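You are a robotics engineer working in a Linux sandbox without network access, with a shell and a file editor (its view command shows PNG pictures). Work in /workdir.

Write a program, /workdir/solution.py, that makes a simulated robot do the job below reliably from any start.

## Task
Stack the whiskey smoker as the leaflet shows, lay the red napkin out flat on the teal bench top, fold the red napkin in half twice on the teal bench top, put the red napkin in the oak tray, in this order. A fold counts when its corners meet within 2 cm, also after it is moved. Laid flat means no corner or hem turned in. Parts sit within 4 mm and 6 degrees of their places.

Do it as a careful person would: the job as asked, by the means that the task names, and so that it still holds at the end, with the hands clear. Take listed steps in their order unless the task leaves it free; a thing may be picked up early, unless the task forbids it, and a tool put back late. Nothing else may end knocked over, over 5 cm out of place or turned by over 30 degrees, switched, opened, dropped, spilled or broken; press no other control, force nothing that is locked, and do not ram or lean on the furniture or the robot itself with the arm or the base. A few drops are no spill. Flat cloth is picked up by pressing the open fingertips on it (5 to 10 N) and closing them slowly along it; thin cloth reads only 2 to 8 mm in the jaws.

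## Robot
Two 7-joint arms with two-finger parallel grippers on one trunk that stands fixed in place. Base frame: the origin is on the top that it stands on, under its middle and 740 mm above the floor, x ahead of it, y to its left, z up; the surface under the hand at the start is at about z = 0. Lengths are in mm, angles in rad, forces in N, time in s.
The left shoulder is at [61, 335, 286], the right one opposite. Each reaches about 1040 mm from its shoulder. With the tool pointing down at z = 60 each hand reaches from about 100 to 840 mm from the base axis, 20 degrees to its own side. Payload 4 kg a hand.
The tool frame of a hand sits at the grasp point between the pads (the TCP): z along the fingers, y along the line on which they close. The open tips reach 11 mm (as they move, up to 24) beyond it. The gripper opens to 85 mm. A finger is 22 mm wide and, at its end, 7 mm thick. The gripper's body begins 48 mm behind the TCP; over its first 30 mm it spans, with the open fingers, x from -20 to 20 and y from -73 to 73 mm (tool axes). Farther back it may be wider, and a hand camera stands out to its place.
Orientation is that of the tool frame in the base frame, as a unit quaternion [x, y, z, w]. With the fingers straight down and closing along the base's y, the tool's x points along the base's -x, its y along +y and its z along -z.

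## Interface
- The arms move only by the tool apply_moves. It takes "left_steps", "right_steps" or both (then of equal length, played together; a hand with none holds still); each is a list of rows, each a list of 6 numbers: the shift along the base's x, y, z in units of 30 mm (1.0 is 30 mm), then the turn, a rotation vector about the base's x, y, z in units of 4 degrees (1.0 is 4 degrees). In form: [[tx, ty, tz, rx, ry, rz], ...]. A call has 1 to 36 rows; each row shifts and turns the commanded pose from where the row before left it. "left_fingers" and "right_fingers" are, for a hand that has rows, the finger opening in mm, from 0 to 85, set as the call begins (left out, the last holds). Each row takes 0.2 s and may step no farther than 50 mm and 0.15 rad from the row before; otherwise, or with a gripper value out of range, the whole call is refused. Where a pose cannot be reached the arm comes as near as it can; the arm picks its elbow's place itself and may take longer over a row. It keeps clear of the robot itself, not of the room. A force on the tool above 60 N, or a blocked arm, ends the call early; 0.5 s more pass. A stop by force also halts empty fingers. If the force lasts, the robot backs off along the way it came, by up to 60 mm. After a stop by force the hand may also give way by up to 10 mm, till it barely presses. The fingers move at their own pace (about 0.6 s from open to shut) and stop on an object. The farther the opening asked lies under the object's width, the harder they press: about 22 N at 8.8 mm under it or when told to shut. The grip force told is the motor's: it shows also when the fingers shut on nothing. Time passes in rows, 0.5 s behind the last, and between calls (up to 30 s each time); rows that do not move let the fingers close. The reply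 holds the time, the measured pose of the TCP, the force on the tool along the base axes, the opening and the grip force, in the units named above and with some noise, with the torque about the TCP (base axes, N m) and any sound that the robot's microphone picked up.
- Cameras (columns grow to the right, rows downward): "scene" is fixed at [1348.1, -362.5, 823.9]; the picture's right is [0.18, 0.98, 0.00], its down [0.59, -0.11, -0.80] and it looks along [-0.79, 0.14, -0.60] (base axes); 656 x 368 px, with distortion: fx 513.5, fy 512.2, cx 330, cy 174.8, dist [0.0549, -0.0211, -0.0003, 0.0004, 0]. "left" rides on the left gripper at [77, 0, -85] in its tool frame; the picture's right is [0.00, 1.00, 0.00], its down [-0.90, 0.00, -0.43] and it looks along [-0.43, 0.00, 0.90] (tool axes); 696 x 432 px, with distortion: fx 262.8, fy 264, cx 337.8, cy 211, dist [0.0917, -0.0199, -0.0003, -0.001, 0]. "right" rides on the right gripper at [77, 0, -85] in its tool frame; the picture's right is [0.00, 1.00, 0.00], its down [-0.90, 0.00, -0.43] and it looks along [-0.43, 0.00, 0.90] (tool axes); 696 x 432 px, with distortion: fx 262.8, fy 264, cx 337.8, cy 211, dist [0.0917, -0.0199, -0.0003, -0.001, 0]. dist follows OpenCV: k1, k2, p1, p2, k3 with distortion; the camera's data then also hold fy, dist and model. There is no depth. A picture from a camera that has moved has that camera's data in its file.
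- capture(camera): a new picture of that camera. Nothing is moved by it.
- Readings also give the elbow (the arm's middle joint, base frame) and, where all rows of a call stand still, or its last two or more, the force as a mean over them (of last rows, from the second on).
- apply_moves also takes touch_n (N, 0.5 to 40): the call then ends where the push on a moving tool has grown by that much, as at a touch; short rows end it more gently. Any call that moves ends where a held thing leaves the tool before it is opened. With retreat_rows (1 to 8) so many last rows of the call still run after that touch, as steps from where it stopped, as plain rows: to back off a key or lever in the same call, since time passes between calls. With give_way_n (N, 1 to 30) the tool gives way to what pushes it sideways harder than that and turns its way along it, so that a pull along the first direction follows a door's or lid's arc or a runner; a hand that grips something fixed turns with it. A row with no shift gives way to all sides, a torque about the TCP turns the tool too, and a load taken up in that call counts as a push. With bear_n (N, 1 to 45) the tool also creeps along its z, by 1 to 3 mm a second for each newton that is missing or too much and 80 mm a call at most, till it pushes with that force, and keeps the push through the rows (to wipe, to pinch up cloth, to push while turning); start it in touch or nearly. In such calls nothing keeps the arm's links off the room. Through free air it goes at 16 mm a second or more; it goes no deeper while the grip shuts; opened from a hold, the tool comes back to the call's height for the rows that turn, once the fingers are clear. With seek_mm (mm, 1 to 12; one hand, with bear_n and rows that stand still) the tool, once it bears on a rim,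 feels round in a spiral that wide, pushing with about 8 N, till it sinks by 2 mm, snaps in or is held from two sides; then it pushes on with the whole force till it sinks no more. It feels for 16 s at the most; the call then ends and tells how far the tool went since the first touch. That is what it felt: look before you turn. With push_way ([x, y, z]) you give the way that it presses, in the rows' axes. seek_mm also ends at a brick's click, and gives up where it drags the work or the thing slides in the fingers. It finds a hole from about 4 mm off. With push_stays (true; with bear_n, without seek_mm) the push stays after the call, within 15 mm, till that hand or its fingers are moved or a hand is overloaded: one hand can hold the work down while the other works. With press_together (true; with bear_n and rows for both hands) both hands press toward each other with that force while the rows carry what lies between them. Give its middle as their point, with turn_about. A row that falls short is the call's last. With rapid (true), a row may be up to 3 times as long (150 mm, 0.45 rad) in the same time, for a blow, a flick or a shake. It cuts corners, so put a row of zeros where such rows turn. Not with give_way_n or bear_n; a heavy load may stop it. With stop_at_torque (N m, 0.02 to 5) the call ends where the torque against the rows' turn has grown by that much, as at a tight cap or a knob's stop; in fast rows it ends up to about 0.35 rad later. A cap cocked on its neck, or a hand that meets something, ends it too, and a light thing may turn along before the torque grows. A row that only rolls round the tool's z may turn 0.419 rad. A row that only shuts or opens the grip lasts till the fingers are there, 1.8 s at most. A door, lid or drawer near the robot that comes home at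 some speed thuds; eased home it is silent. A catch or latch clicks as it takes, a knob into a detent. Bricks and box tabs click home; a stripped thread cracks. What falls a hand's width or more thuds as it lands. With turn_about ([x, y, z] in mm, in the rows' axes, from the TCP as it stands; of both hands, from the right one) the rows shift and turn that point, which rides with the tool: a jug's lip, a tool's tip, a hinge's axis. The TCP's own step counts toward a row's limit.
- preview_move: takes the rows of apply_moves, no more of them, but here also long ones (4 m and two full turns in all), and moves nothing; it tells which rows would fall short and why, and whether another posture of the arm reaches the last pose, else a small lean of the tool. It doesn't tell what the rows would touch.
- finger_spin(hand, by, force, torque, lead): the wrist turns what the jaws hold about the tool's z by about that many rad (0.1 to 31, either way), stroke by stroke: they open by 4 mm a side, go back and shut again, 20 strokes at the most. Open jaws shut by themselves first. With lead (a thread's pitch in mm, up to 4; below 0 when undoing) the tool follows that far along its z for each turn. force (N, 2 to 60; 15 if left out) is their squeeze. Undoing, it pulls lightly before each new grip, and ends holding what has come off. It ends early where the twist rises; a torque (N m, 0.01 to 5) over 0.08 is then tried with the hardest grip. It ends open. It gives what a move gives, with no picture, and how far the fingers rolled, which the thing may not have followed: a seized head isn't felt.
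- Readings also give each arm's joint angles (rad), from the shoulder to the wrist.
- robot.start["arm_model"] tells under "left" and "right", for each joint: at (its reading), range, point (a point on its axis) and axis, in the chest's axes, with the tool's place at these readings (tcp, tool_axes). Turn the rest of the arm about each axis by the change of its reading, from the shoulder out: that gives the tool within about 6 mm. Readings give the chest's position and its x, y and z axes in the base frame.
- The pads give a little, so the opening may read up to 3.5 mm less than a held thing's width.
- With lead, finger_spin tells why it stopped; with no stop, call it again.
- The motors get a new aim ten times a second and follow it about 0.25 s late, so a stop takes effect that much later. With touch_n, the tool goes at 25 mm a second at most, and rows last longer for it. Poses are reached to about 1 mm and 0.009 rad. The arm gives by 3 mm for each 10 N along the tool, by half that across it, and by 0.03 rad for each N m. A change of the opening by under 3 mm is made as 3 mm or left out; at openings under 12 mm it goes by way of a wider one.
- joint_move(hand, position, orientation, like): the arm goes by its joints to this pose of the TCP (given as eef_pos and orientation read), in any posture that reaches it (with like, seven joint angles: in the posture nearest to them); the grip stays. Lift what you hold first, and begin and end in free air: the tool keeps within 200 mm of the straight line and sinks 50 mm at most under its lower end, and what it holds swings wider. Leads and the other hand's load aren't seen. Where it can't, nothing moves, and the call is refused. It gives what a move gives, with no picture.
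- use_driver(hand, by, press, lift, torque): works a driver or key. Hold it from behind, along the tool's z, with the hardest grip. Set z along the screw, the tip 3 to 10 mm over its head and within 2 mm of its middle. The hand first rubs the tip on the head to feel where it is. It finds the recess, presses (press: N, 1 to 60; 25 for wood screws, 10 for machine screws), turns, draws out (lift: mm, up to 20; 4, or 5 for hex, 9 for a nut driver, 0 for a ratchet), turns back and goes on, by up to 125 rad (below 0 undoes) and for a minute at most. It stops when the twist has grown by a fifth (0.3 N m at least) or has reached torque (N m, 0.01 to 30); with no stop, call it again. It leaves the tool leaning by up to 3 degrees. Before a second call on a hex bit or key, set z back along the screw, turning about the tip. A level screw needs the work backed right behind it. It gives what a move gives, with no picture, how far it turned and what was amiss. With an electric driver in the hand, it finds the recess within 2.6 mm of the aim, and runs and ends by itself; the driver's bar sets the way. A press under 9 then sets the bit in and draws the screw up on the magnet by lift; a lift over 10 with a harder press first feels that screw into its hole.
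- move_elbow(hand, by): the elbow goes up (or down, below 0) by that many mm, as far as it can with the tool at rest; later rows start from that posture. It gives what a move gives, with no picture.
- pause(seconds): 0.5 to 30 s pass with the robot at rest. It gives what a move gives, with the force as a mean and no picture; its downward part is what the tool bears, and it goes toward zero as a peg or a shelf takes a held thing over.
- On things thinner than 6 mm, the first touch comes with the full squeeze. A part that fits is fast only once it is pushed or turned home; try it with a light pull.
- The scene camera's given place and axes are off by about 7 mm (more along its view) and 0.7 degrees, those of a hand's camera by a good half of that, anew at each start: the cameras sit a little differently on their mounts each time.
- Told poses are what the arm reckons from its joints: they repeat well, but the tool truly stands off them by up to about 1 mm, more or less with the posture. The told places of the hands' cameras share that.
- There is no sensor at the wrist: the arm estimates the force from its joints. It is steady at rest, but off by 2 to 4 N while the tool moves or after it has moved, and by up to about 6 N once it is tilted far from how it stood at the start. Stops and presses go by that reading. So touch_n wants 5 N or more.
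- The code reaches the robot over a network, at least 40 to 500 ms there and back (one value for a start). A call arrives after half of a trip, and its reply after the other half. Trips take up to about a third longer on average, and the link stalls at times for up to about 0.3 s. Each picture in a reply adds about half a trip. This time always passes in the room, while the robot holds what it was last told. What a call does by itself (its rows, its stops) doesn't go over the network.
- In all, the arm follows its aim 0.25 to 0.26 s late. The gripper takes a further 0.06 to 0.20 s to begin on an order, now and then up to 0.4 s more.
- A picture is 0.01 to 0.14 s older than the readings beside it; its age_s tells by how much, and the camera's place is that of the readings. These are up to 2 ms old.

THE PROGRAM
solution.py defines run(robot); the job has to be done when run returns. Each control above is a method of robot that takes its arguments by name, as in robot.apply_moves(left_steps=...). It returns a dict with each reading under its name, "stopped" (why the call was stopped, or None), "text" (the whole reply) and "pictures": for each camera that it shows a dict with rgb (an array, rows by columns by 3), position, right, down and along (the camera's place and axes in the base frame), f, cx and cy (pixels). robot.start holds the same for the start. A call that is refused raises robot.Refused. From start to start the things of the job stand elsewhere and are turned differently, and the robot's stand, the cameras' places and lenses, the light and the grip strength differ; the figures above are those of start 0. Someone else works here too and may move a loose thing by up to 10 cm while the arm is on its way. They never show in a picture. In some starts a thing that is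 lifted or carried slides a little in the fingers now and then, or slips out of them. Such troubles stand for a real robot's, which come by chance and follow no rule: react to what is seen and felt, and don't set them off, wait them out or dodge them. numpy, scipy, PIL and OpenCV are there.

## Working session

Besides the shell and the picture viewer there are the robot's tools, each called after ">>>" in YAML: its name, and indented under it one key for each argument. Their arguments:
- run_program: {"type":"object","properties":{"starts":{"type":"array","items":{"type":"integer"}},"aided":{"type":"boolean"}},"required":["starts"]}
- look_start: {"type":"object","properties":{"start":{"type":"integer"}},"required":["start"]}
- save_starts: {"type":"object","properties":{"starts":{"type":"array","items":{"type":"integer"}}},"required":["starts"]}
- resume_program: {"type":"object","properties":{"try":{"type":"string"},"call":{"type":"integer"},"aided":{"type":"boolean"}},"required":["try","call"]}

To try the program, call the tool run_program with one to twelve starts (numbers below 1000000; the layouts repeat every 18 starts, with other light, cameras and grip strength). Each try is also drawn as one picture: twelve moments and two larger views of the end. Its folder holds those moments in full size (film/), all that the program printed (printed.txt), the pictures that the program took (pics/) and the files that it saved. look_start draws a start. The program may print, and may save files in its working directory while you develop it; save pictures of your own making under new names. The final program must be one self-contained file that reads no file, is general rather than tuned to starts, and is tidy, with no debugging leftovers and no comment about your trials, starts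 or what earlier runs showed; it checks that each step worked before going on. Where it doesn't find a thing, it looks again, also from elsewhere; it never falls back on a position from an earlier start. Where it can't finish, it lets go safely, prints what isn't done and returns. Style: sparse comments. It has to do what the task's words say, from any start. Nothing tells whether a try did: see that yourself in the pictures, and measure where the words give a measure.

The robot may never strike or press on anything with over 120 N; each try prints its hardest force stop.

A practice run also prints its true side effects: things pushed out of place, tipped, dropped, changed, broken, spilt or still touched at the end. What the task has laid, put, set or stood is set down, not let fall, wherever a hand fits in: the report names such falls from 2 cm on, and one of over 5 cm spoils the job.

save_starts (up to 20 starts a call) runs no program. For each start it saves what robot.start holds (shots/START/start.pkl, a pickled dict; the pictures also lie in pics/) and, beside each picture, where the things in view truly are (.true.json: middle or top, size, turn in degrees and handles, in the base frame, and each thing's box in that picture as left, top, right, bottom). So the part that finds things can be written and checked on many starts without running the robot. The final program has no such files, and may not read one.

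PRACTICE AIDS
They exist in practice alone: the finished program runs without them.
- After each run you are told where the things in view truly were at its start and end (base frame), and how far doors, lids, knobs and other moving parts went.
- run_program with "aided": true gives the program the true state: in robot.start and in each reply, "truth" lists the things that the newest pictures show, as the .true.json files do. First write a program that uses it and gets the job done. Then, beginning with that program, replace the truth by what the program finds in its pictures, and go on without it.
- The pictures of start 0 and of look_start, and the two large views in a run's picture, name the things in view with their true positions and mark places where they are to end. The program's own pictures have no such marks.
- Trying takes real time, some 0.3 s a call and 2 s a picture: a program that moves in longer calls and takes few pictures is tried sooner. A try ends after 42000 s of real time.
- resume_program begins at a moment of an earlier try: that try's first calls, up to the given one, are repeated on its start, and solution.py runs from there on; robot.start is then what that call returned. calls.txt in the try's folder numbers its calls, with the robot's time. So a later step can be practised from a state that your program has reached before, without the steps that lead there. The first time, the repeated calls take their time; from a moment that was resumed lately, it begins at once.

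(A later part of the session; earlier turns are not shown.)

```bash
cd /workdir && cat src/e_cloth.py src/f_napkin.py
```

```text
# inward halves the corner; flaw is about 1 for a square, sharp corner between straight hems.
Corner = namedtuple('Corner', 'index place inward flaw')


class Cloth:
    """The napkin's outline as one picture shows it."""

    def __init__(self, view, centre=(0, 0), span=300, z=1.0):
        self.view, self.grid = view, Grid(np.subtract(centre, span), np.add(centre, span), span / 300)
        grid = self.grid
        self.rgb, seen = view.colours(grid.uv, z)
        green, yellow = tints(self.rgb, seen)
        seen[[0, -1]] = seen[:, [0, -1]] = False
        red = redness(green, yellow) * seen
        core = largest(grid.grow(grid.grow(red > 0.3, 3), -5))
        self.mask = ndimage.binary_fill_holes(largest((red > 0.2) & grid.grow(core, 14)))
        self.area = self.mask.sum() * grid.step ** 2
        self.corners, self.whole = [], False
        if self.area < 600:
            return
        self.middle = grid.uv[self.mask].mean(0)
        points = ndimage.gaussian_filter1d(grid.place(outline(self.mask)[::-1]), 1.5, axis=0, mode='wrap')
        run = np.r_[0, np.cumsum(norm(np.diff(points, axis=0)))]
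        self.points = np.stack([np.interp(np.arange(0, run[-1]), run, c) for c in points.T], -1)
        self.hidden = grid.read(grid.grow(~seen, 4), self.points) > 0
        self.whole = not self.hidden.any()
        self.hemmed = self.find_hems(green)
        before, after = self.points - np.roll(self.points, 16, 0), np.roll(self.points, -16, 0) - self.points
        turn = np.degrees(np.arctan2(cross(before, after), (before * after).sum(1)))
        peaks = (turn > 30) & (turn == ndimage.maximum_filter1d(turn, 31, mode='wrap'))
        self.corners = [self.corner(i) for i in np.nonzero(peaks)[0] if not self.part(self.hidden, i - 15, i + 15).any()]

    @staticmethod
    def part(values, first, last):
        return np.take(values, np.arange(first, last), 0, mode='wrap')

    def find_hems(self, green):
        """Which points of the outline lie on a hem, not on a fold: the first stripe runs one check inside a hem."""
        along = unit(np.roll(self.points, -8, 0) - np.roll(self.points, 8, 0))
        depths = np.arange(14, 49)
        across = self.grid.read(green, self.points[:, None] + depths[:, None] * (along @ [[0, 1], [-1, 0]])[:, None])
        across = ndimage.uniform_filter1d(across, 15, axis=0, mode='wrap')
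        return (np.abs(depths[across.argmax(1)] - CHECK) < 4.5) & (across.max(1) > np.median(across, 1) + 0.04)

    def hems(self, index, near, far):
        """Fits a line to the outline on either side: where they meet, their directions, and how rough they are."""
        tip, lines, rough = self.points[index], [], 0
        for first, last in ((-far, -near), (near, far)):
            points = self.part(self.points, index + first, index + last)
            middle = points.mean(0)
            along = np.linalg.svd(points - middle)[2][0]
            lines.append((middle, along * np.sign(along @ (middle - tip))))
            rough += np.std(cross(points - middle, along))
        (a, p), (b, q) = lines
        return (a + p * cross(b - a, q) / cross(p, q) if abs(p @ q) < 0.94 else tip), p, q, rough

    def corner(self, index):
        tip = self.points[index]
        meet, p, q, rough = self.hems(index, 8, 55)
        angle = np.degrees(np.arccos(np.clip(p @ q, -1, 1)))
        flaw = rough / 1.5 + abs(angle - 90) / 10 + max(norm(meet - tip) - 2, 0) / 3
        if flaw < 2.5:
            return Corner(index, meet + unit(p + q) * max(norm(meet - tip) - 2, 0), unit(p + q), flaw)
        return Corner(index, tip, unit(self.part(self.points, index - 30, index + 31).mean(0) - tip), flaw)

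    def bow(self, a, b):
        """How far the outline from corner a to corner b strays from a straight line."""
        points = self.part(self.points, a.index, a.index + (b.index - a.index) % len(self.points))
        trim = min(20, len(points) // 3)
        return np.abs(cross(points[trim:len(points) - trim] - a.place, unit(b.place - a.place))).max()

    def rectangle(self, long, short, slack):
        """If the outline is a rectangle of that size, its corners, each with the mm that its tip lacks as flaw."""
        if not self.whole:
            return None
        corners = []
        for index in np.sort(cdist(cv2.boxPoints(cv2.minAreaRect(np.float32(self.points))), self.points).argmin(1)):
            meet, p, q, _ = self.hems(index, 22, 85)
            corners.append(Corner(index, meet, unit(p + q), norm(self.points - meet).min()))
        sides = list(zip(corners, corners[1:] + corners[:1]))
        lengths = np.sort([norm(a.place - b.place) for a, b in sides])
        if np.abs(lengths - [short, short, long, long]).max() < slack and max(self.bow(a, b) for a, b in sides) < slack:
            return corners
        return None

    def doubt(self, corner):
        """From 0 for what is surely one of the napkin's own corners to 8."""
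        sides = [self.part(self.hemmed, corner.index + first, corner.index + first + 60) for first in (-72, 12)]
        return 0.6 * min(corner.flaw, 5) + 5 * (1 - np.mean(sides))

    def pair_doubt(self, a, b):
        """Low where the outline from corner a to corner b is one whole hem."""
        length, run = norm(a.place - b.place), (b.index - a.index) % len(self.points)
        whole = self.part(self.hemmed, a.index, a.index + run).mean() * (run < 1.15 * SIDE) * (length > SIDE - 35)
        return self.doubt(a) + self.doubt(b) - 4 * whole + max(SIDE - 15 - length, 0) / 50


TIPS = tip_reach(0)
BITE, BITE_DEPTH = 45, 30


class Napkin:
    """Finding, pinching and letting go of the napkin."""
    PARKED = {'left': Pose(265, 70, 300, 90), 'right': Pose(-230, -60, 330, 135)}

    def __init__(self, arms, bench):
        self.arms, self.bench = arms, bench

    def holds(self, hand):
        return 0.6 < self.arms.width(hand) < 14

    def overview(self):
        """Looks at the whole napkin from above, with both hands empty."""
        arms, centre = self.arms, np.zeros(2)
        for attempt in range(5):
            pose = Pose(np.clip(centre[0], -250, 90), np.clip(centre[1], -150, 130) - 60, 430 + 15 * attempt, 180, 10)
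            arms.travel(200, dict(left=85, right=85), left=self.PARKED['left'], right=pose)
            for hand in HANDS if attempt == 0 else ():
                arms.straighten(hand)
            cloth = Cloth(arms.look('right'), centre)
            if cloth.whole:
                break
            centre = cloth.middle if cloth.area > 600 else 200 * way(90 + 120 * attempt)
        if cloth.area < 5000:
            raise Failed('the napkin was not found')
        return cloth

    def usable(self, corner):
        """Whether both fingers find the bench top, or both the tray's floor, at a corner."""
        bench, fingers = self.bench, corner.place + np.outer((-16, 8, 34), corner.inward)
        return bench.is_tray(fingers, -34).all() or (not bench.is_tray(fingers, 20).any() and fingers[:, 1].max() < bench.front)

    def grip_at(self, corner, heading):
        place = corner.place + corner.inward * (BITE_DEPTH - BITE / 2)
        return Pose(*place, (TRAY_FLOOR + 3) * self.bench.is_tray(place) + tip_reach(BITE) + 4, heading)

    def headings(self, corners, line):
        """For each hand the heading that shuts along its corner's diagonal and leaves room for both, and its cost."""
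        arms, options = self.arms, []
        for hand, corner in corners.items():
            options.append([])
            for i, heading in enumerate(heading_of(corner.inward) + np.array([90, 270, 65, 115, 245, 295])):
                if arms.can_head(hand, corner.place, heading, 20):
                    pose = arms.unwound(hand, self.grip_at(corner, heading))
                    twist = abs(pose.heading - line)
                    options[-1].append((pose, 1.5 * (i > 1) + max(twist - 70, 0) / 8 + twist / 500
                                        + max(6 - self.bench.room(pose, BITE), 0)))

        def cost(choice):
            poses = dict(zip(corners, (pose for pose, _ in choice)))
            apart = cdist(*(self.bench.hand_points(poses.get(hand, self.PARKED[hand]), BITE) for hand in HANDS)).min()
            return sum(own for _, own in choice) + 0.5 * max(45 - apart, 0)

        best = min(product(*options), key=cost)
        return {hand: pose.heading for hand, (pose, _) in zip(corners, best)}, cost(best)

    def press(self, hand, pose):
        self.arms.move(**{hand: [pose._replace(z=pose.z + 25), pose]}, speed=30)
        self.arms.rest([hand], 2, bear_n=8)

    def shut(self, follows):
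        """Shuts pressed fingers along the cloth, while each hand shifts as given and rises as its tips come forward."""
        arms, rise = self.arms, TIPS - tip_reach(BITE)
        arms.play({hand: [arms.row(*follow / 2, rise / 2)] * 2 + [arms.row(0, 0, 1)] for hand, follow in follows.items()},
                  {hand: 4 for hand in follows})
        arms.play({hand: [arms.row(0, 0, 1), arms.row(0, 0, 0)] for hand in follows}, {hand: 0 for hand in follows})
        return all(map(self.holds, follows))

    def pinch(self, hand, corner, heading):
        """From just above a corner, looks at it once more and pinches it."""
        arms = self.arms
        for attempt in range(3):
            cloth = Cloth(arms.look(hand), corner.place, 120)
            near = [c for c in cloth.corners if norm(c.place - corner.place) < 35 and c.inward @ corner.inward > 0.5]
            if near:
                found = min(near, key=lambda c: norm(c.place - corner.place) + 3 * min(c.flaw, 5))
                if found.flaw > 2.5 > corner.flaw:
                    found = found._replace(inward=corner.inward)
                heading -= np.clip(np.degrees(np.arcsin(cross(corner.inward, found.inward))), -15, 15)
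                corner = found
            elif cloth.grid.read(cloth.mask, corner.place + 18 * corner.inward) < 0.5:
                return False
            if not self.usable(corner._replace(place=corner.place + 4 * corner.inward)):
                return False
            pose = self.grip_at(corner._replace(place=corner.place + 2 * attempt ** 2 * corner.inward), heading)
            self.press(hand, pose)
            # The hand follows the outer finger, so that the inner one stays put and the napkin does not slide.
            across = way(heading + 90)
            if self.shut({hand: across * np.sign(across @ corner.inward) * BITE / 2}):
                return True
            arms.move(**{hand: [arms.raised(hand, 50), pose._replace(z=95)]})
            arms.rest([hand], 1, BITE)
        return False

    def take(self, corners, headings):
        """Pinches these corners, one hand after the other."""
        self.arms.travel(190, {hand: BITE for hand in corners},
                         **{hand: self.grip_at(c, headings[hand])._replace(z=95) for hand, c in corners.items()})
        return all(self.pinch(hand, corner, headings[hand]) for hand, corner in corners.items())

    def release(self, hands):
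        arms = self.arms
        arms.rest(hands, 1, 32)
        arms.move(**{hand: arms.raised(hand, 110) for hand in hands}, speed=30)

    def iron(self, strokes, stations, floor):
        """Shut fingers pass through stations of (distance along the stroke, height of their tips over the floor)."""
        arms = self.arms
        arms.glide({hand: [Pose(*(start[:2] + outward * along), floor + height + TIPS, *start[3:]) for along, height in stations]
                    for hand, (start, outward) in strokes.items()}, 14, {hand: 0 for hand in strokes})
        arms.move(**{hand: arms.raised(hand, 110) for hand in strokes})

    def release_tips(self, outwards, floor=0):
        """Lets go of pinched tips with the inner finger pinning the cloth, and presses out their humps."""
        arms = self.arms
        starts = {hand: arms.pose(hand) for hand in outwards}
        arms.glide({hand: [start._replace(z=floor + TIPS + z) for z in (2, -1.5)] for hand, start in starts.items()}, 14)
        arms.play({hand: [arms.row(*outward * 8, -0.2)] * 2 for hand, outward in outwards.items()}, {hand: 32 for hand in outwards})
        arms.glide({hand: [arms.raised(hand, floor + 62)] for hand in outwards})
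        self.iron({hand: (starts[hand], outwards[hand]) for hand in outwards},
                  [(-12, 37), (-12, 36), (-12, 15), (9, 15), (9, -2), (9, -2.5), (9, 9)], floor)

    def lay_down(self):
        """Lowers whatever the hands still hold onto the bench."""
        arms = self.arms
        held = [hand for hand in HANDS if self.holds(hand)]
        if held:
            paths = {}
            for hand in held:
                pose = arms.pose(hand)
                u = -MIRROR[hand] * (120 if len(held) == 2 else 60)
                if pose.z > 60:
                    paths[hand] = [pose._replace(z=max(pose.z, 150)), Pose(u, 20, max(pose.z, 150), 90), Pose(u, -100, 45, 90)]
            if paths:
                arms.move(**{hand: paths.get(hand, arms.pose(hand) if hand in held else self.PARKED[hand]) for hand in HANDS})
            self.release(held)

    def recover(self):
        for hand in HANDS:
            self.arms.glide({hand: [self.arms.raised(hand, 120)]}, 20)
            self.arms.raise_elbow(hand)
        self.lay_down()


class Spreader(Napkin):
    def best_pair(self, cloth, idle):
        """The two corners most likely to be neighbours, with their headings. After passes in vain, others get a turn."""
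        corners = [c for c in cloth.corners if self.usable(c)]
        pairs = [(cloth.pair_doubt(a, b) + 0.8 * max(idle - 1, 0) * np.random.normal(), a, b)
                 for a, b in permutations(corners, 2) if 195 < norm(a.place - b.place) < SIDE + 30]
        best, best_cost = None, 26
        for doubt, a, b in sorted(pairs, key=lambda pair: pair[0])[:16]:
            right, left = sorted((a, b), key=lambda c: c.place @ (1, 0.6))
            pair, line = {'left': left, 'right': right}, heading_of(left.place - right.place)
            if all(230 < norm(c.place - self.arms.shoulder(hand)) < 760 for hand, c in pair.items()):
                headings, cost = self.headings(pair, line)
                cost += doubt + abs(line - 90) / 60 - (a.place + b.place)[1] / 600
                # A side hem that is turned in falls open only once the napkin hangs from another side.
                cost += 10 * (idle % 2 == 1 and cloth.area > 0.75 * SIDE ** 2 and abs(line - 90) < 35)
                if cost < best_cost:
                    best, best_cost = (pair, headings), cost
        return best

    def trail(self, cloth, folded):
        """Picks the napkin up at one place and draws it out across the bench. Of a folded one it takes the top layer."""
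        arms, bench, grid = self.arms, self.bench, cloth.grid
        hand = 'left' if cloth.middle[0] > -60 else 'right'
        reach = norm(grid.uv - arms.shoulder(hand))
        free = (bench.is_top(grid.uv, 20) | bench.is_tray(grid.uv, -60)) & ~(bench.is_tray(grid.uv, 45) & bench.is_top(grid.uv))
        depth = ndimage.distance_transform_edt(cloth.mask) * grid.step * (free & (reach > 240) & (reach < 740))
        if depth.max() < 10:
            raise Failed('no part of the napkin is within reach')
        inside = grid.uv[depth > min(30, 0.8 * depth.max())]
        if folded:
            holds = [c._replace(place=inside[norm(inside - c.place).argmin()], flaw=6 - c.place @ (0.02, 0.03))
                     for c in cloth.corners]
        else:
            holds = [c._replace(flaw=min(c.flaw, 6)) for c in cloth.corners if 240 < norm(c.place - arms.shoulder(hand)) < 740]
        holds = [c for c in holds if self.usable(c)]
        holds += [Corner(0, inside[np.random.randint(len(inside))], way(180), 6 + 4 * folded) for _ in range(3)]
        hold = min(holds, key=lambda c: self.headings({hand: c}, 135)[1] + c.flaw + 4 * np.random.random())
        other = HANDS[hand == 'left']
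        arms.travel(200, **{other: self.PARKED[other]})
        if self.take({hand: hold}, self.headings({hand: hold}, 135)[0]):
            up = arms.pose(hand)._replace(u=cloth.middle[0], v=cloth.middle[1], z=330)
            arms.move(**{hand: [up, Pose(-80, 90, 430, 135), Pose(-80, 90, 340, 135), Pose(100, -110, 45, 135)]}, speed=30)

    def hang(self):
        """Lifts the held corners and swings them abreast, keeping their distance."""
        arms = self.arms
        starts = {hand: arms.pose(hand) for hand in HANDS}
        left, right = (np.array(starts[hand][:2]) for hand in HANDS)
        half, paths = norm(left - right) / 2, {hand: [] for hand in HANDS}
        if half < 71:
            return False
        for hand, k in product(HANDS, np.linspace(0, 1, 5)):
            end = arms.unwound(hand, Pose(-MIRROR[hand] * half, 60, 390, 90))
            middle = (1 - k) * (left + right) / 2 + k * np.array([0, 60])
            place = middle - MIRROR[hand] * half * way((1 - k) * heading_of(left - right) + k * 90)
            paths[hand].append(Pose(*place, 100 + 290 * k, (1 - k) * starts[hand].heading + k * end.heading))
        return arms.move(**paths)

    def spread(self, full_span):
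        """Pulls the held napkin taut and draws it up over the bench's front edge."""
        arms, bench = self.arms, self.bench
        if not self.hang():
            return
        if not full_span:
            arms.glide({hand: [Pose(-MIRROR[hand] * (HALF + 8), 60, 390, 90)] for hand in HANDS}, 5, touch_n=6)
        half = (arms.pose('left').u - arms.pose('right').u) / 2 + (2 if full_span else -4)
        end = max(-158, np.interp(-half + np.arange(-55, 16, 10), *bench.back).max() + 30)
        paths = {}
        for hand in HANDS:
            u, sign = -MIRROR[hand] * half - 15, MIRROR[hand]
            turn = next((t for t in (45, 60, 75) if bench.room(Pose(u - 13 * sign, end - 13, TIPS, 90 + sign * t), 0) > 3), 90)
            paths[hand] = [Pose(u, bench.front + 50, 390, 90), Pose(u, bench.front + 50, 150, 90), Pose(u, bench.front - 20, 70, 90),
                           Pose(u, end + 20, 55, 90 + sign * turn), Pose(u, end, 34, 90 + sign * turn)]
        if all(map(self.holds, HANDS)) and arms.move(speed=40, **paths) and abs(half - 146) < 12:
            self.release_tips({hand: unit(np.array([-MIRROR[hand], -1.0])) for hand in HANDS})

    def smooth(self, corner):
        """Strokes a tip that stands up outward and presses it down."""
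        arms, hand = self.arms, 'left' if corner.place[0] > 0 else 'right'
        other = HANDS[hand == 'left']
        starts = [Pose(*corner.place, TIPS, heading_of(corner.inward) + turn) for turn in (90, 270, 135, 225, 45, 315, 180)]
        start = max((pose for pose in starts if arms.can_head(hand, corner.place, pose.heading)),
                    key=lambda pose: min(self.bench.room(pose._replace(v=pose.v + 5), 0), 6))
        if self.bench.room(start._replace(v=start.v + 5), 0) > 2:
            arms.travel(190, {hand: 0}, **{hand: start._replace(z=95), other: self.PARKED[other]})
            self.iron({hand: (start, -corner.inward)}, [(-corner.flaw - 24, 30), (-corner.flaw - 24, 5), (-7, 5), (-7, -2),
                                                        (-7, -2.5), (-7, 9)], 0)

    def well_placed(self, corners):
        """Whether the flat napkin lies squarely enough on the bench top, with room for the hands at its sides."""
        places = np.array([c.place for c in corners])
        skew = (heading_of(places[1] - places[0]) + 45) % 90 - 45
        side = places[np.argsort(places[:, 0])[:2]].mean(0)
        return abs(skew) < 25 and self.bench.is_top(places, 2).all() and self.bench.room(Pose(*side, TIPS, 270), BITE) > 5

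    def lay_flat(self, folded=False):
        """Returns the corners of the flat napkin."""
        best, idle, smoothed, taken = 0, 0, False, True
        for _ in range(24):
            cloth = self.overview()
            corners = cloth.rectangle(SIDE, SIDE, 13)
            if corners and self.well_placed(corners):
                blunt = [c for c in corners if c.flaw > 10.5]
                if not blunt:
                    return corners
                if not smoothed and max(c.flaw for c in blunt) < 19:
                    for corner in blunt:
                        self.smooth(corner)
                    smoothed = True
                    continue
            idle = 0 if taken and cloth.area > min(1.05 * best, 0.95 * SIDE ** 2) else idle + 1
            best, smoothed = max(best, cloth.area), False
            folded = folded and cloth.area < 0.62 * SIDE ** 2 or any(cloth.rectangle(n, HALF, 20) for n in (SIDE, HALF))
            choice = self.best_pair(cloth, idle) if idle < 5 and not folded else None
            if choice is None:
                self.trail(cloth, folded)
                best, taken, folded = 0, True, False
            elif taken := self.take(*choice):
                self.spread(abs(norm(choice[0]['left'].place - choice[0]['right'].place) - SIDE) < 10)
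            self.lay_down()
        raise Failed('the napkin could not be laid flat')
```

```bash
cd /workdir && cat src/b_parts.py src/d_stack.py
```

```text
# An edge is a circle on top of a wall; seat is the height of the part's foot in the stack.
Edge = namedtuple('Edge', 'kind radius top bottom')
Part = namedtuple('Part', 'name radius height seat grip_width grip_tips edges')
COASTER = Part('slate coaster', 58, 18, 0, 0, 0, (Edge('rim', 58, 16, 0), Edge('hole', 28.2, 18, 18)))
GLASS = Part('tasting glass', 30, 66, 11, 58, 30, (Edge('ring', 28, 66, 66),))
CHIMNEY = Part('smoker chimney', 31, 36, 69, 42, 18,
               (Edge('hole', 12.5, 36, 36), Edge('rim', 21, 36, 36), Edge('rim', 31, 14, 8)))
BASKET = Part('chip basket', 15, 24, 91, 30, 15.5, (Edge('rim', 15, 24, 24),))
LID = Part('smoker lid', 22, 32, 105, 18, 20, (Edge('rim', 9, 32, 32), Edge('rim', 22, 15, 0)))
COASTER_RIM = COASTER._replace(edges=COASTER.edges[:1])
PARTS = (COASTER, GLASS, CHIMNEY, BASKET, LID)


def spot_part(view, part, grid):
    """The likeliest place of a part that stands on the bench, and how well it fits (0 to 1)."""
    rgb, seen = view.colours(grid.uv, {GLASS: 22, BASKET: 24}.get(part, 16))
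    green, yellow = tints(rgb, seen)
    teal = is_teal(green, yellow) & seen
    r = part.radius
    if part is GLASS:
        pale = np.clip(-green / 0.05, 0, 1) * (seen & (green > -0.17) & (np.abs(yellow) < 0.06))
        clear = grid.ring_mean(teal & (green > -0.025), 42, 54)
        score = np.square(grid.ring_mean(pale, 0, 19) * np.clip(4 * (clear - 0.48), 0, 1))
    else:
        if part is COASTER:
            own = (green > -0.24) & (yellow < 0.025)
        else:
            own = (green > -0.42) & (yellow > (-0.04 if part is BASKET else 0.035))
        own &= seen & ~teal
        score = grid.ring_mean(own, 0.45 * r, 0.9 * r) + grid.ring_mean(teal, r + 4, r + 11) - 1
        if part is BASKET:
            score -= grid.ring_mean(~teal, r + 2, r + 6)
    best = np.unravel_index(np.argmax(score), grid.shape)
    return grid.uv[best], score[best]


def edge_strength(view, centre, edge, heights, directions, offsets):
    """Strength of an edge along each direction, at each offset from its radius."""
    span = 2.6 if edge.kind == 'ring' else 0.7
    radii = edge.radius + offsets[:, None] + np.array([-span, 0, span])
    rgb, seen = view.colours(centre + directions[:, None] * radii.ravel()[:, None], heights[:, None])
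    inner, middle, outer = np.moveaxis(np.log(rgb).reshape(len(directions), len(offsets), 3, 3), 2, 0)
    step = outer - inner
    if edge.kind == 'ring':
        shades = np.array([[1, 0, 0], [2.5, -2.5, 0]]).T
        strength = np.max((middle - (inner + outer) / 2) @ shades - 0.25 * np.abs(step @ shades), -1)
    elif edge.kind == 'hole':
        strength = step.mean(-1)
    else:
        strength = norm(step @ np.array([[1.5, -1.5, 0], [0, 0.7, -0.7], [0.25, 0.1, 0]]).T)
    return strength * seen.all(1)[:, None]


def fit_part(view, part, guess, foot=0.0, reach=6.0, scales=(1.0,)):
    """The exact place of a part near guess, and the share of its edges that agree."""
    around = way(np.arange(0, 360, 5))
    centre, eye = np.array(guess, float), view.eye
    for span, step in ((reach, 0.5), (2.0, 0.25)):
        offsets = np.arange(-1.5 * span - 6, 1.5 * span + 6.01, 0.25)
        rays, radii, strengths = [], [], []
        for edge in part.edges:
            points = centre + around * edge.radius
            heights = foot + np.where(((eye[:2] - points) * around).sum(1) > 0, edge.bottom, edge.top)
            shown = np.ones(len(around), bool)
            for other in part.edges:
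                if other.top > edge.top + 3:
                    rise = (foot + other.top - heights) / (eye[2] - heights)
                    shown &= norm(points + (eye[:2] - points) * rise[:, None] - centre) > other.radius + 2
            rays.append(around[shown])
            radii.append(np.full(shown.sum(), edge.radius))
            strengths.append(edge_strength(view, centre, edge, heights[shown], around[shown], offsets))
        rays, radii, strengths = np.concatenate(rays), np.concatenate(radii), np.concatenate(strengths)
        rows = np.arange(len(rays))
        votes = strengths / (np.abs(strengths).max(1, keepdims=True) + 0.04)
        shifts = Grid((-span, -span), (span + 0.01, span + 0.01), step).uv.reshape(-1, 2)
        trials = np.concatenate([at_height(shifts, scale - 1) for scale in scales])
        slopes = np.c_[rays, radii]
        index = np.int32(np.round((trials @ slopes.T - offsets[0]) / 0.25))
        best = trials[np.argmax(votes[rows, index].sum(1))]
        start, centre = centre, centre + best[:2]
    peaks = np.where(np.abs(offsets - (slopes @ best)[:, None]) <= 1.5, strengths, -1).argmax(1)
    before, top, after = (strengths[rows, peaks + k] for k in (-1, 0, 1))
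    good = (top > 0.025) & (top >= before) & (top >= after)
    if good.sum() < 12:
        return centre, 0.0
    found = offsets[peaks] + 0.125 * (before - after) / np.minimum(before - 2 * top + after, -1e-6)
    fit = least_squares(lambda x: np.r_[slopes[good] @ x - found[good], 10 * (x[2] - best[2])], best,
                        loss='cauchy', f_scale=0.4)
    return start + fit.x[:2], np.sum(np.abs(fit.fun[:-1]) < 0.8) / len(rays)


def fit_mount(views, places, known=False):
    """The error of a camera's mount (mm and degrees, tool axes), from parts seen from several sides."""
    mount = np.zeros(6)
    parts = list(places)
    centres = np.array([places[p] for p in parts])
    for rough in (True, False):
        sights = []
        for view in views:
            view.remount(mount)
            for i, part in enumerate(parts):
                if norm(view.eye[:2] - centres[i]) < 1.1 * (view.eye[2] - part.height):
                    if rough:
                        around = Grid(centres[i] - part.radius - 50, centres[i] + part.radius + 50, 2.0)
                        guess, score = spot_part(view, part, around)
                        if score < 0.55 or norm(guess - centres[i]) > 35:
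                            continue
                        centre, share = fit_part(view, part, guess, reach=10, scales=np.arange(0.92, 1.09, 0.02))
                    else:
                        centre, share = fit_part(view, part, centres[i], reach=3)
                    if share > 0.5:
                        sights.append((view, i, view.project(at_height(centre, part.height))))

        def misses(x):
            for view in views:
                view.remount(x[:6])
            found = x[6:].reshape(-1, 2)
            off = [(view.hit(pixel, parts[i].height) - found[i]) * 200 / (view.eye[2] - parts[i].height + 50)
                   for view, i, pixel in sights]
            return np.r_[np.ravel(off), x[:3] / 25, x[3:6] / 2, (found - centres).ravel() / (2 if known else 200)]

        fit = least_squares(misses, np.r_[mount, centres.ravel()], loss='soft_l1', f_scale=0.3, x_scale='jac')
        mount, centres = fit.x[:6], fit.x[6:].reshape(-1, 2)
    error = np.percentile(np.abs(fit.fun[:2 * len(sights)]), 80) if len(sights) >= 4 else np.inf
    return mount, dict(zip(parts, centres)), error


def find_front_edge(views, frame):
    """The bench's long edge beyond the work, as a frame whose v = 0 lies on it."""
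    grid = Grid((-1000, -200), (700, 1100), 3.0)
    teal, other = np.zeros((2,) + grid.shape, bool)
    for view in views:
        rgb, seen = view.colours(grid.uv, 0)
        mask = is_teal(*tints(rgb, seen))
        teal |= seen & mask
        other |= seen & ~mask
    top = largest(grid.grow(grid.grow(teal, -9), 9))
    points = outline(top)
    corners = grid.place(cv2.approxPolyDP(cv2.convexHull(points), 4, True)[:, 0])
    points = grid.place(points[grid.grow(other & ~teal, 6)[points[:, 1], points[:, 0]]])
    middle, best = grid.uv[top].mean(0), np.zeros((0, 2))
    for a, b in zip(corners, np.roll(corners, 1, 0)):
        normal = unit(np.array([b[1] - a[1], a[0] - b[0]]))
        on_edge = points[np.abs((points - a) @ normal) < 12]
        if ((a - middle) @ normal) * (middle @ normal) > 0 and len(on_edge) > len(best):
            best = on_edge
    if len(best) < 100:
        return None
    line = cv2.fitLine(np.float32(best), cv2.DIST_HUBER, 0, 0.01, 0.01).ravel()
    normal = np.array([line[1], -line[0]]) * np.sign((line[2:] - middle) @ [line[1], -line[0]])
    return Frame(frame.to_base(at_height(line[2:] + 3 * normal, 0))[:2], frame.yaw + heading_of(normal))


def find_tray(view, grid):
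    """Corners of the tray's rim."""
    rgb, seen = view.colours(grid.uv, TRAY_RIM)
    green, yellow = tints(rgb, seen)
    wood = seen & ~is_teal(green, yellow) & (redness(green, yellow) < 0.2) & (yellow > 0.0)
    labels, count = ndimage.label(ndimage.binary_fill_holes(grid.grow(grid.grow(wood, -4), 4)))
    for i in 1 + np.nonzero(np.bincount(labels.ravel())[1:] * grid.step ** 2 > 0.6 * TRAY_SIDE ** 2)[0]:
        box = cv2.minAreaRect(np.float32(grid.uv[grid.grow(grid.grow(labels == i, -30), 30)]))
        if np.all(np.abs(np.array(box[1]) - TRAY_SIDE) < 20):
            return np.float64(cv2.boxPoints((box[0], (TRAY_SIDE, TRAY_SIDE), box[2])))
    return None


def hand_shape(opening):
    """Points on the outside of the gripper and its camera, in tool axes."""
    tip, half = tip_reach(opening), opening / 2
    points = [(x * a, y * b, z) for a in (-1, 0, 1) for b in (-1, 1) for x, y, z in (
        (11, half + 8, tip), (12, half + 15, tip - 36), (20, max(half + 31, 55), -30), (20, max(half + 31, 62), -70))]
    points += [(*d * 47, z) for d in way(np.arange(0, 360, 30)) for z in (-78, -140, -220)]
    points += [(x, y, z) for x in (60, 82, 105) for y in (-30, 0, 30) for z in (-66, -110)]
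    return np.array(points, float)


class Bench:
    """What stands where."""

    def __init__(self, arms):
        self.arms = arms
        self.places, self.stacked = {}, [COASTER]
        self.front = self.tray = self.back = None

    def hand_points(self, pose, opening):
        frame = self.arms.frame
        return pose[:3] + frame.rotation(pose).apply(hand_shape(opening)) @ frame.axes.T

    def room(self, pose, opening, skip=()):
        """The least gap between a hand at this pose and the parts and the leaflet."""
        points = self.hand_points(pose, opening)
        gap = np.min(points[:, 1] - np.interp(points[:, 0], *self.back) + 0.36 * points[:, 2])
        for part in PARTS:
            if part not in skip:
                stacked = part in self.stacked
                beside = norm(points[:, :2] - self.places[COASTER if stacked else part]) - part.radius
                gap = min(gap, np.maximum(beside, points[:, 2] - part.height - part.seat * stacked).min())
        return gap

    def is_tray(self, uv, margin=0):
        return np.all((uv > self.tray.min(0) - margin) & (uv < self.tray.max(0) + margin), -1)

    def is_top(self, uv, margin=0):
        """Whether these places are on the bench top, clear of the tray and the front edge."""
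        return ~self.is_tray(uv, margin) & (uv[..., 1] < self.front - margin)

    def find_back(self, view):
        """For each u, how far forward the leaflet and other tall things stand."""
        grid = Grid((-600, -500), (170, -60), 2.0)
        rgb, seen = view.colours(grid.uv, 0)
        green, yellow = tints(rgb, seen)
        taken = seen & ~is_teal(green, yellow) & ~grid.grow(largest(seen & (redness(green, yellow) > 0.25)), 14)
        for part, place in self.places.items():
            for z in (0, part.height / 2, part.height):
                taken &= norm(grid.uv - view.hit(view.project(at_height(place, z)), 0)) > part.radius + 10
        taken = grid.grow(largest(grid.grow(taken, -8)), 12) & taken
        reach = np.where(taken, grid.uv[..., 1], -500).max(0)
        self.back = grid.uv[0, :, 0], ndimage.maximum_filter1d(reach, 11)

    def survey(self):
        arms = self.arms
        arms.glide({hand: [arms.raised(hand, 380)] for hand in HANDS}, fingers=dict(left=85, right=85))
        arms.take_posture('left', Pose(80, 300, 400, 45))
        arms.take_posture('right', Pose(-290, 590, 400, 45))
        grid = Grid((-750, 150), (250, 950), 2.0)
        views, best = [], {}
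        for pose in (Pose(-290, 590, 400, 45), Pose(-300, 520, 380, 45, 12), Pose(-400, 600, 380, 45, 5),
                     Pose(-200, 620, 360, 45), Pose(-300, 450, 380, 45, 12)):
            arms.move(right=pose)
            views.append(arms.look('right'))
            for part in PARTS:
                place, score = spot_part(views[-1], part, grid)
                share = fit_part(views[-1], part, place, reach=10, scales=(0.96, 1, 1.04))[1]
                if score > 0.55 and share > 0.3 and score > best.get(part, 0):
                    self.places[part], best[part] = place, score
            if len(self.places) == len(PARTS) and len(views) > 1:
                break
        else:
            raise Failed('not found: ' + ', '.join(part.name for part in PARTS if part not in self.places))
        self.calibrate(views[0])
        views[1].remount(arms.mount['right'])
        self.settle_frame(views[0])
        views[1].frame = arms.frame
        self.find_back(views[1])

    def calibrate(self, overview):
        arms = self.arms
        views = [overview]
        for attempt in range(3):
            at = self.places[COASTER]
            for heading, z in ((70, 230), (70, 130), (170, 130), (260, 130)):
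                arms.move(right=Pose(*at, z + 15 * attempt, arms.outward('right', at) + heading))
                views.append(arms.look('right'))
            mount, places, error = fit_mount(views, self.places)
            if error < 0.45:
                break
            arms.travel(300, right=Pose(*at, 380, arms.outward('right', at) + 180))
            views = [arms.look('right')]
            for part in PARTS:
                self.places[part] = spot_part(views[0], part, Grid(self.places[part] - 200, self.places[part] + 200, 2.0))[0]
        else:
            raise Failed('the right camera could not be calibrated')
        arms.mount['right'], self.places = mount, places
        overview.remount(mount)
        at = places[COASTER]
        toward = unit(arms.shoulder('left') - at)
        aside = at - 200 * toward + 170 * unit(arms.shoulder('right') - at)
        arms.travel(340, right=Pose(*aside, 340, arms.outward('right', aside) + 180))
        short = max(norm(arms.shoulder('left') - at) - 770, 0)
        for attempt in range(3):
            views = []
            for gap, z, turn, pitch in ((150, 220, -70, 0), (110, 280, 0, 20), (90, 130, 0, 15), (150, 200, 60, 0)):
                spot = at + toward * (gap + short + 15 * attempt)
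                arms.move(left=Pose(*spot, z, heading_of(toward) + turn, pitch))
                views.append(arms.look('left'))
            mount, _, error = fit_mount(views, places, known=True)
            if error < 1.0:
                break
            for part in PARTS:
                place, score = spot_part(views[1], part, Grid(places[part] - 170, places[part] + 170, 2.0))
                if score > 0.55 and norm(place - places[part]) > 25:
                    places[part] = place
        else:
            raise Failed('the left camera could not be calibrated')
        arms.mount['left'] = mount

    def settle_frame(self, overview):
        """Finds the front edge and the tray, and puts the origin where the napkin will lie flat."""
        arms, old = self.arms, self.arms.frame
        for shift in ((0, 0), (-60, 60), (60, 30)):
            arms.travel(330, left=Pose(110 + shift[0], 270 + shift[1], 400, 45, 5))
            view = arms.look('left')
            frame = find_front_edge([overview, view], old)
            if frame is not None:
                view.frame = frame
                tray = find_tray(view, Grid((-700, -600), (900, -8), 2.0))
                view.frame = old
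                if tray is not None:
                    break
        else:
            raise Failed('the bench or the tray was not found')
        origin = np.array([tray[:, 0].min() - 28 - HALF, -HALF - 22])
        arms.frame = Frame(frame.to_base(at_height(origin, 0))[:2], frame.yaw)
        self.tray, self.front = tray - origin, -origin[1]
        self.places = {part: arms.frame.from_base(old.to_base(at_height(place, 0)))[:2]
                       for part, place in self.places.items()}


class Stacker:
    hand = 'right'

    def __init__(self, arms, bench):
        self.arms, self.bench = arms, bench
        self.feet = dict.fromkeys(PARTS, 0)

    def stance(self, part, uv, foot, prefer=None):
        """The pose that grips a part there with the most room around the hand."""
        arms = self.arms
        outward = arms.outward(self.hand, uv)
        pitch = np.degrees(np.arcsin(np.clip((norm(uv - arms.shoulder(self.hand)) - 630) / 310, 0, 0.4)))
        if prefer is not None:
            pitch = prefer.pitch
        z = foot + part.grip_tips + tip_reach(part.grip_width) * np.cos(np.radians(pitch)) + 0.19 * pitch
        skip = [part] + [p for p in self.bench.stacked if p.seat + p.height < foot + 15]
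        poses = [Pose(*uv, z, outward + 180 + turn, pitch) for turn in range(-120, 121, 15)]
        return max(poses, key=lambda pose: min(self.bench.room(pose, self.opening(part), skip), 18)
                   - abs(pose.heading - outward - 180) / (30 if pitch < 3 else 8))

    @staticmethod
    def opening(part):
        return min(part.grip_width + 22, 85)

    def search(self, part):
        """Looks for a loose part from higher up, and from several sides if need be."""
        arms, last = self.arms, self.bench.places[part]
        for turn, z in ((180, 300), (90, 380), (270, 380)):
            spot = last + unit(arms.shoulder(self.hand) - last) * max(0, norm(last - arms.shoulder(self.hand)) - 560)
            arms.travel(200, right=Pose(*spot, z, arms.outward(self.hand, spot) + turn, 8), fingers={self.hand: 85})
            view = arms.look(self.hand)
            grid = Grid(last - z, last + z, 2.0)
            place, score = spot_part(view, part, grid)
            place, share = fit_part(view, COASTER_RIM if part is COASTER else part, place, reach=10)
            if score > 0.55 and share > 0.35:
                self.bench.places[part], self.feet[part] = place, 0
                return
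        if part is COASTER or not self.search_stack(part):
            raise Failed(f'the {part.name} was not found')

    def search_stack(self, part):
        """Looks from two sides for a part that has landed on the coaster or the stack."""
        arms, bench = self.arms, self.bench
        at, under, views, best = bench.places[COASTER], bench.stacked[-1], [], 0.45
        for turn in (130, 230):
            arms.travel(200, right=Pose(*at, part.seat + 170, arms.outward(self.hand, at) + turn))
            views.append(arms.look(self.hand))
        guesses = Grid(at - 84, at + 85, 14.0).uv.reshape(-1, 2)
        for foot in {0, 9, COASTER.height, part.seat, under.seat + under.height}:
            for guess in guesses[norm(guesses - at) < (90 if foot <= COASTER.height else 30)]:
                place, share = fit_part(views[0], part, guess, foot, reach=9)
                if share > best:
                    again, agreed = fit_part(views[1], part, place, foot)
                    score = min(share, agreed) - norm(again - place) / 20
                    if score > best:
                        bench.places[part], self.feet[part], best = again, foot, score
        return best > 0.45

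    def measure_top(self, pitch, as_seat=False):
        """Where the stack's uppermost part has its axis. The seat round the basket is the chimney's."""
        arms, bench = self.arms, self.bench
        top = bench.stacked[-1]
        shape = CHIMNEY._replace(edges=CHIMNEY.edges[1:]) if as_seat and top is BASKET else top
        for attempt in range(3):
            at = bench.places[COASTER]
            heading = arms.outward(self.hand, at) + 180 + (0, 50, -50)[attempt]
            arms.travel(top.seat + top.height + 70, right=Pose(*at, top.seat + top.height + 75, heading, pitch))
            view = arms.look(self.hand)
            base, share = fit_part(view, COASTER_RIM, at, reach=8)
            if share > 0.35:
                centre, share = fit_part(view, shape, base, shape.seat, reach=5)
                bench.places[COASTER] = base
                if share > 0.45:
                    return centre
            else:
                self.search(COASTER)
        return None

    def pick(self, part):
        arms, bench = self.arms, self.bench
        clear = max(p.height + p.seat * (p in bench.stacked) for p in PARTS) + 50
        for _ in range(5):
            foot = self.feet[part]
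            pose = self.stance(part, bench.places[part], foot)
            arms.travel(clear, right=pose._replace(z=foot + part.height + 65), fingers={self.hand: self.opening(part)})
            place, share = fit_part(arms.look(self.hand), part, bench.places[part], foot)
            if share < 0.45:
                self.search(part)
                continue
            bench.places[part] = place
            pose = pose._replace(u=place[0], v=place[1])
            arms.move(right=pose._replace(z=foot + part.height + 32))
            if arms.glide({self.hand: [pose]}, 10, touch_n=9) and arms.pose(self.hand).z > pose.z + 3:
                continue
            arms.move(right=pose, within=1.3)
            arms.rest([self.hand], 3, max(part.grip_width - 12, 0))
            if abs(arms.width(self.hand) - part.grip_width) < 4:
                held = arms.pose(self.hand)
                along = way(held.heading)
                return held, along * ((place - held[:2]) @ along)
            arms.rest([self.hand], 2, self.opening(part))
        raise Failed(f'the {part.name} could not be picked up')

    def set_down(self, pose, entry):
        """Lowers the held part; where it lands on a rim up to entry higher, feels for the seat. True if it is seated."""
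        arms = self.arms
        if not arms.move(right=pose._replace(z=pose.z + entry + 6), within=1.0):
            return False
        for _ in range(3):
            stopped = arms.glide({self.hand: [pose._replace(z=pose.z - 6)]}, 4, touch_n=7)
            if not stopped or arms.pose(self.hand).z < pose.z + 2.5:
                break
            if entry and arms.pose(self.hand).z < pose.z + entry + 4:
                arms.rest([self.hand], 2, bear_n=8, seek_mm=5, push_way=[0, 0, -1])
                break
        return -5 < arms.pose(self.hand).z - pose.z < 2.5

    def make_room(self):
        """Pushes the coaster, with the glass in it, out of the napkin's way."""
        arms, bench = self.arms, self.bench
        loose = [p for p in PARTS if p not in bench.stacked]

        def pusher(centre, ahead, gap):
            return Pose(*(centre - gap * ahead), tip_reach(50) + 6, heading_of(ahead))

        def cost(aim):
            line, start = np.linspace(at, aim, 20)[4:], pusher(at, unit(aim - at), 76)
            gap = min(norm(line - bench.places[p]).min() - p.radius - COASTER.radius for p in loose)
            stay = min(norm(aim - bench.places[p]) - p.radius - COASTER.radius for p in loose)
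            return (0.2 * norm(aim - at) + max(aim[0] + HALF + 160, 0) + 20 * max(10 - gap, 0) + max(45 - stay, 0)
                    + 20 * max(8 - bench.room(start, 50, bench.stacked), 0)
                    + 500 * (not arms.can_head(self.hand, aim, start.heading, 20)))

        for _ in range(3):
            at = bench.places[COASTER]
            if at[0] < -HALF - 130:
                return
            aim = min(Grid((-HALF - 190, -80), (-HALF - 138, bench.front - 72), 8.0).uv.reshape(-1, 2), key=cost)
            ahead = unit(aim - at)
            start = pusher(at, ahead, 76)
            arms.travel(150, {self.hand: 50}, right=start._replace(z=70))
            arms.glide({self.hand: [start]}, 10, touch_n=8)
            if arms.pose(self.hand).z < start.z + 6:
                arms.move(right=[pusher(aim, ahead, 63), pusher(aim, ahead, 80)], speed=10)
                bench.places[COASTER] = aim
            arms.move(right=arms.raised(self.hand, 150))
            self.measure_top(0)
        if bench.places[COASTER][0] > -HALF - 110:
            raise Failed('the coaster could not be moved aside')

    def holds(self, part):
        return self.arms.width(self.hand) > part.grip_width - 4

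    def tallest_on_way(self, part):
        bench = self.bench
        line = np.linspace(bench.places[part], bench.places[COASTER], 20)
        loose = [p.height for p in PARTS[len(bench.stacked) + 1:] if norm(line - bench.places[p]).min() < p.radius + 55]
        return max(loose + [p.seat + p.height for p in bench.stacked])

    def add(self, part):
        arms, bench = self.arms, self.bench
        under = bench.stacked[-1]
        entry = under.seat + under.height - part.seat
        for _ in range(5):
            aim = self.measure_top(self.stance(part, bench.places[part], 0).pitch, as_seat=True)
            if aim is None and not self.feet[part]:
                raise Failed(f'the {under.name} is not in its place')
            held, offset = self.pick(part)
            pose = self.stance(part, bench.places[COASTER] if aim is None else aim, part.seat, held)
            offset = way(pose.heading) * (offset @ way(held.heading))
            pose = Pose(*(pose[:2] - offset), held.z - self.feet[part] + part.seat, *pose[3:])
            height = held.z - self.feet[part] + self.tallest_on_way(part) + 13
            if arms.travel(height, right=pose._replace(z=height)) and self.holds(part) and self.set_down(pose, entry):
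                released = arms.pose(self.hand)
                arms.rest([self.hand], 2, self.opening(part))
                bench.stacked.append(part)
                centre = self.measure_top(0)
                if centre is not None and norm(centre - bench.places[COASTER]) < (4.5 if part is BASKET else 3.5):
                    return
                bench.stacked.pop()
                arms.move(right=released._replace(z=height + 30))
                arms.glide({self.hand: [released]}, 10, touch_n=9)
                arms.rest([self.hand], 3, max(part.grip_width - 12, 0))
            if self.holds(part) and arms.travel(height, right=held._replace(z=held.z + 25)):
                arms.glide({self.hand: [held._replace(z=held.z - 6)]}, 5, touch_n=7)
                arms.rest([self.hand], 2, self.opening(part))
            else:
                self.search(part)
        raise Failed(f'the {part.name} could not be seated')

    def run(self):
        for part in PARTS[1:]:
            self.add(part)
            if part is GLASS:
                self.make_room()
```

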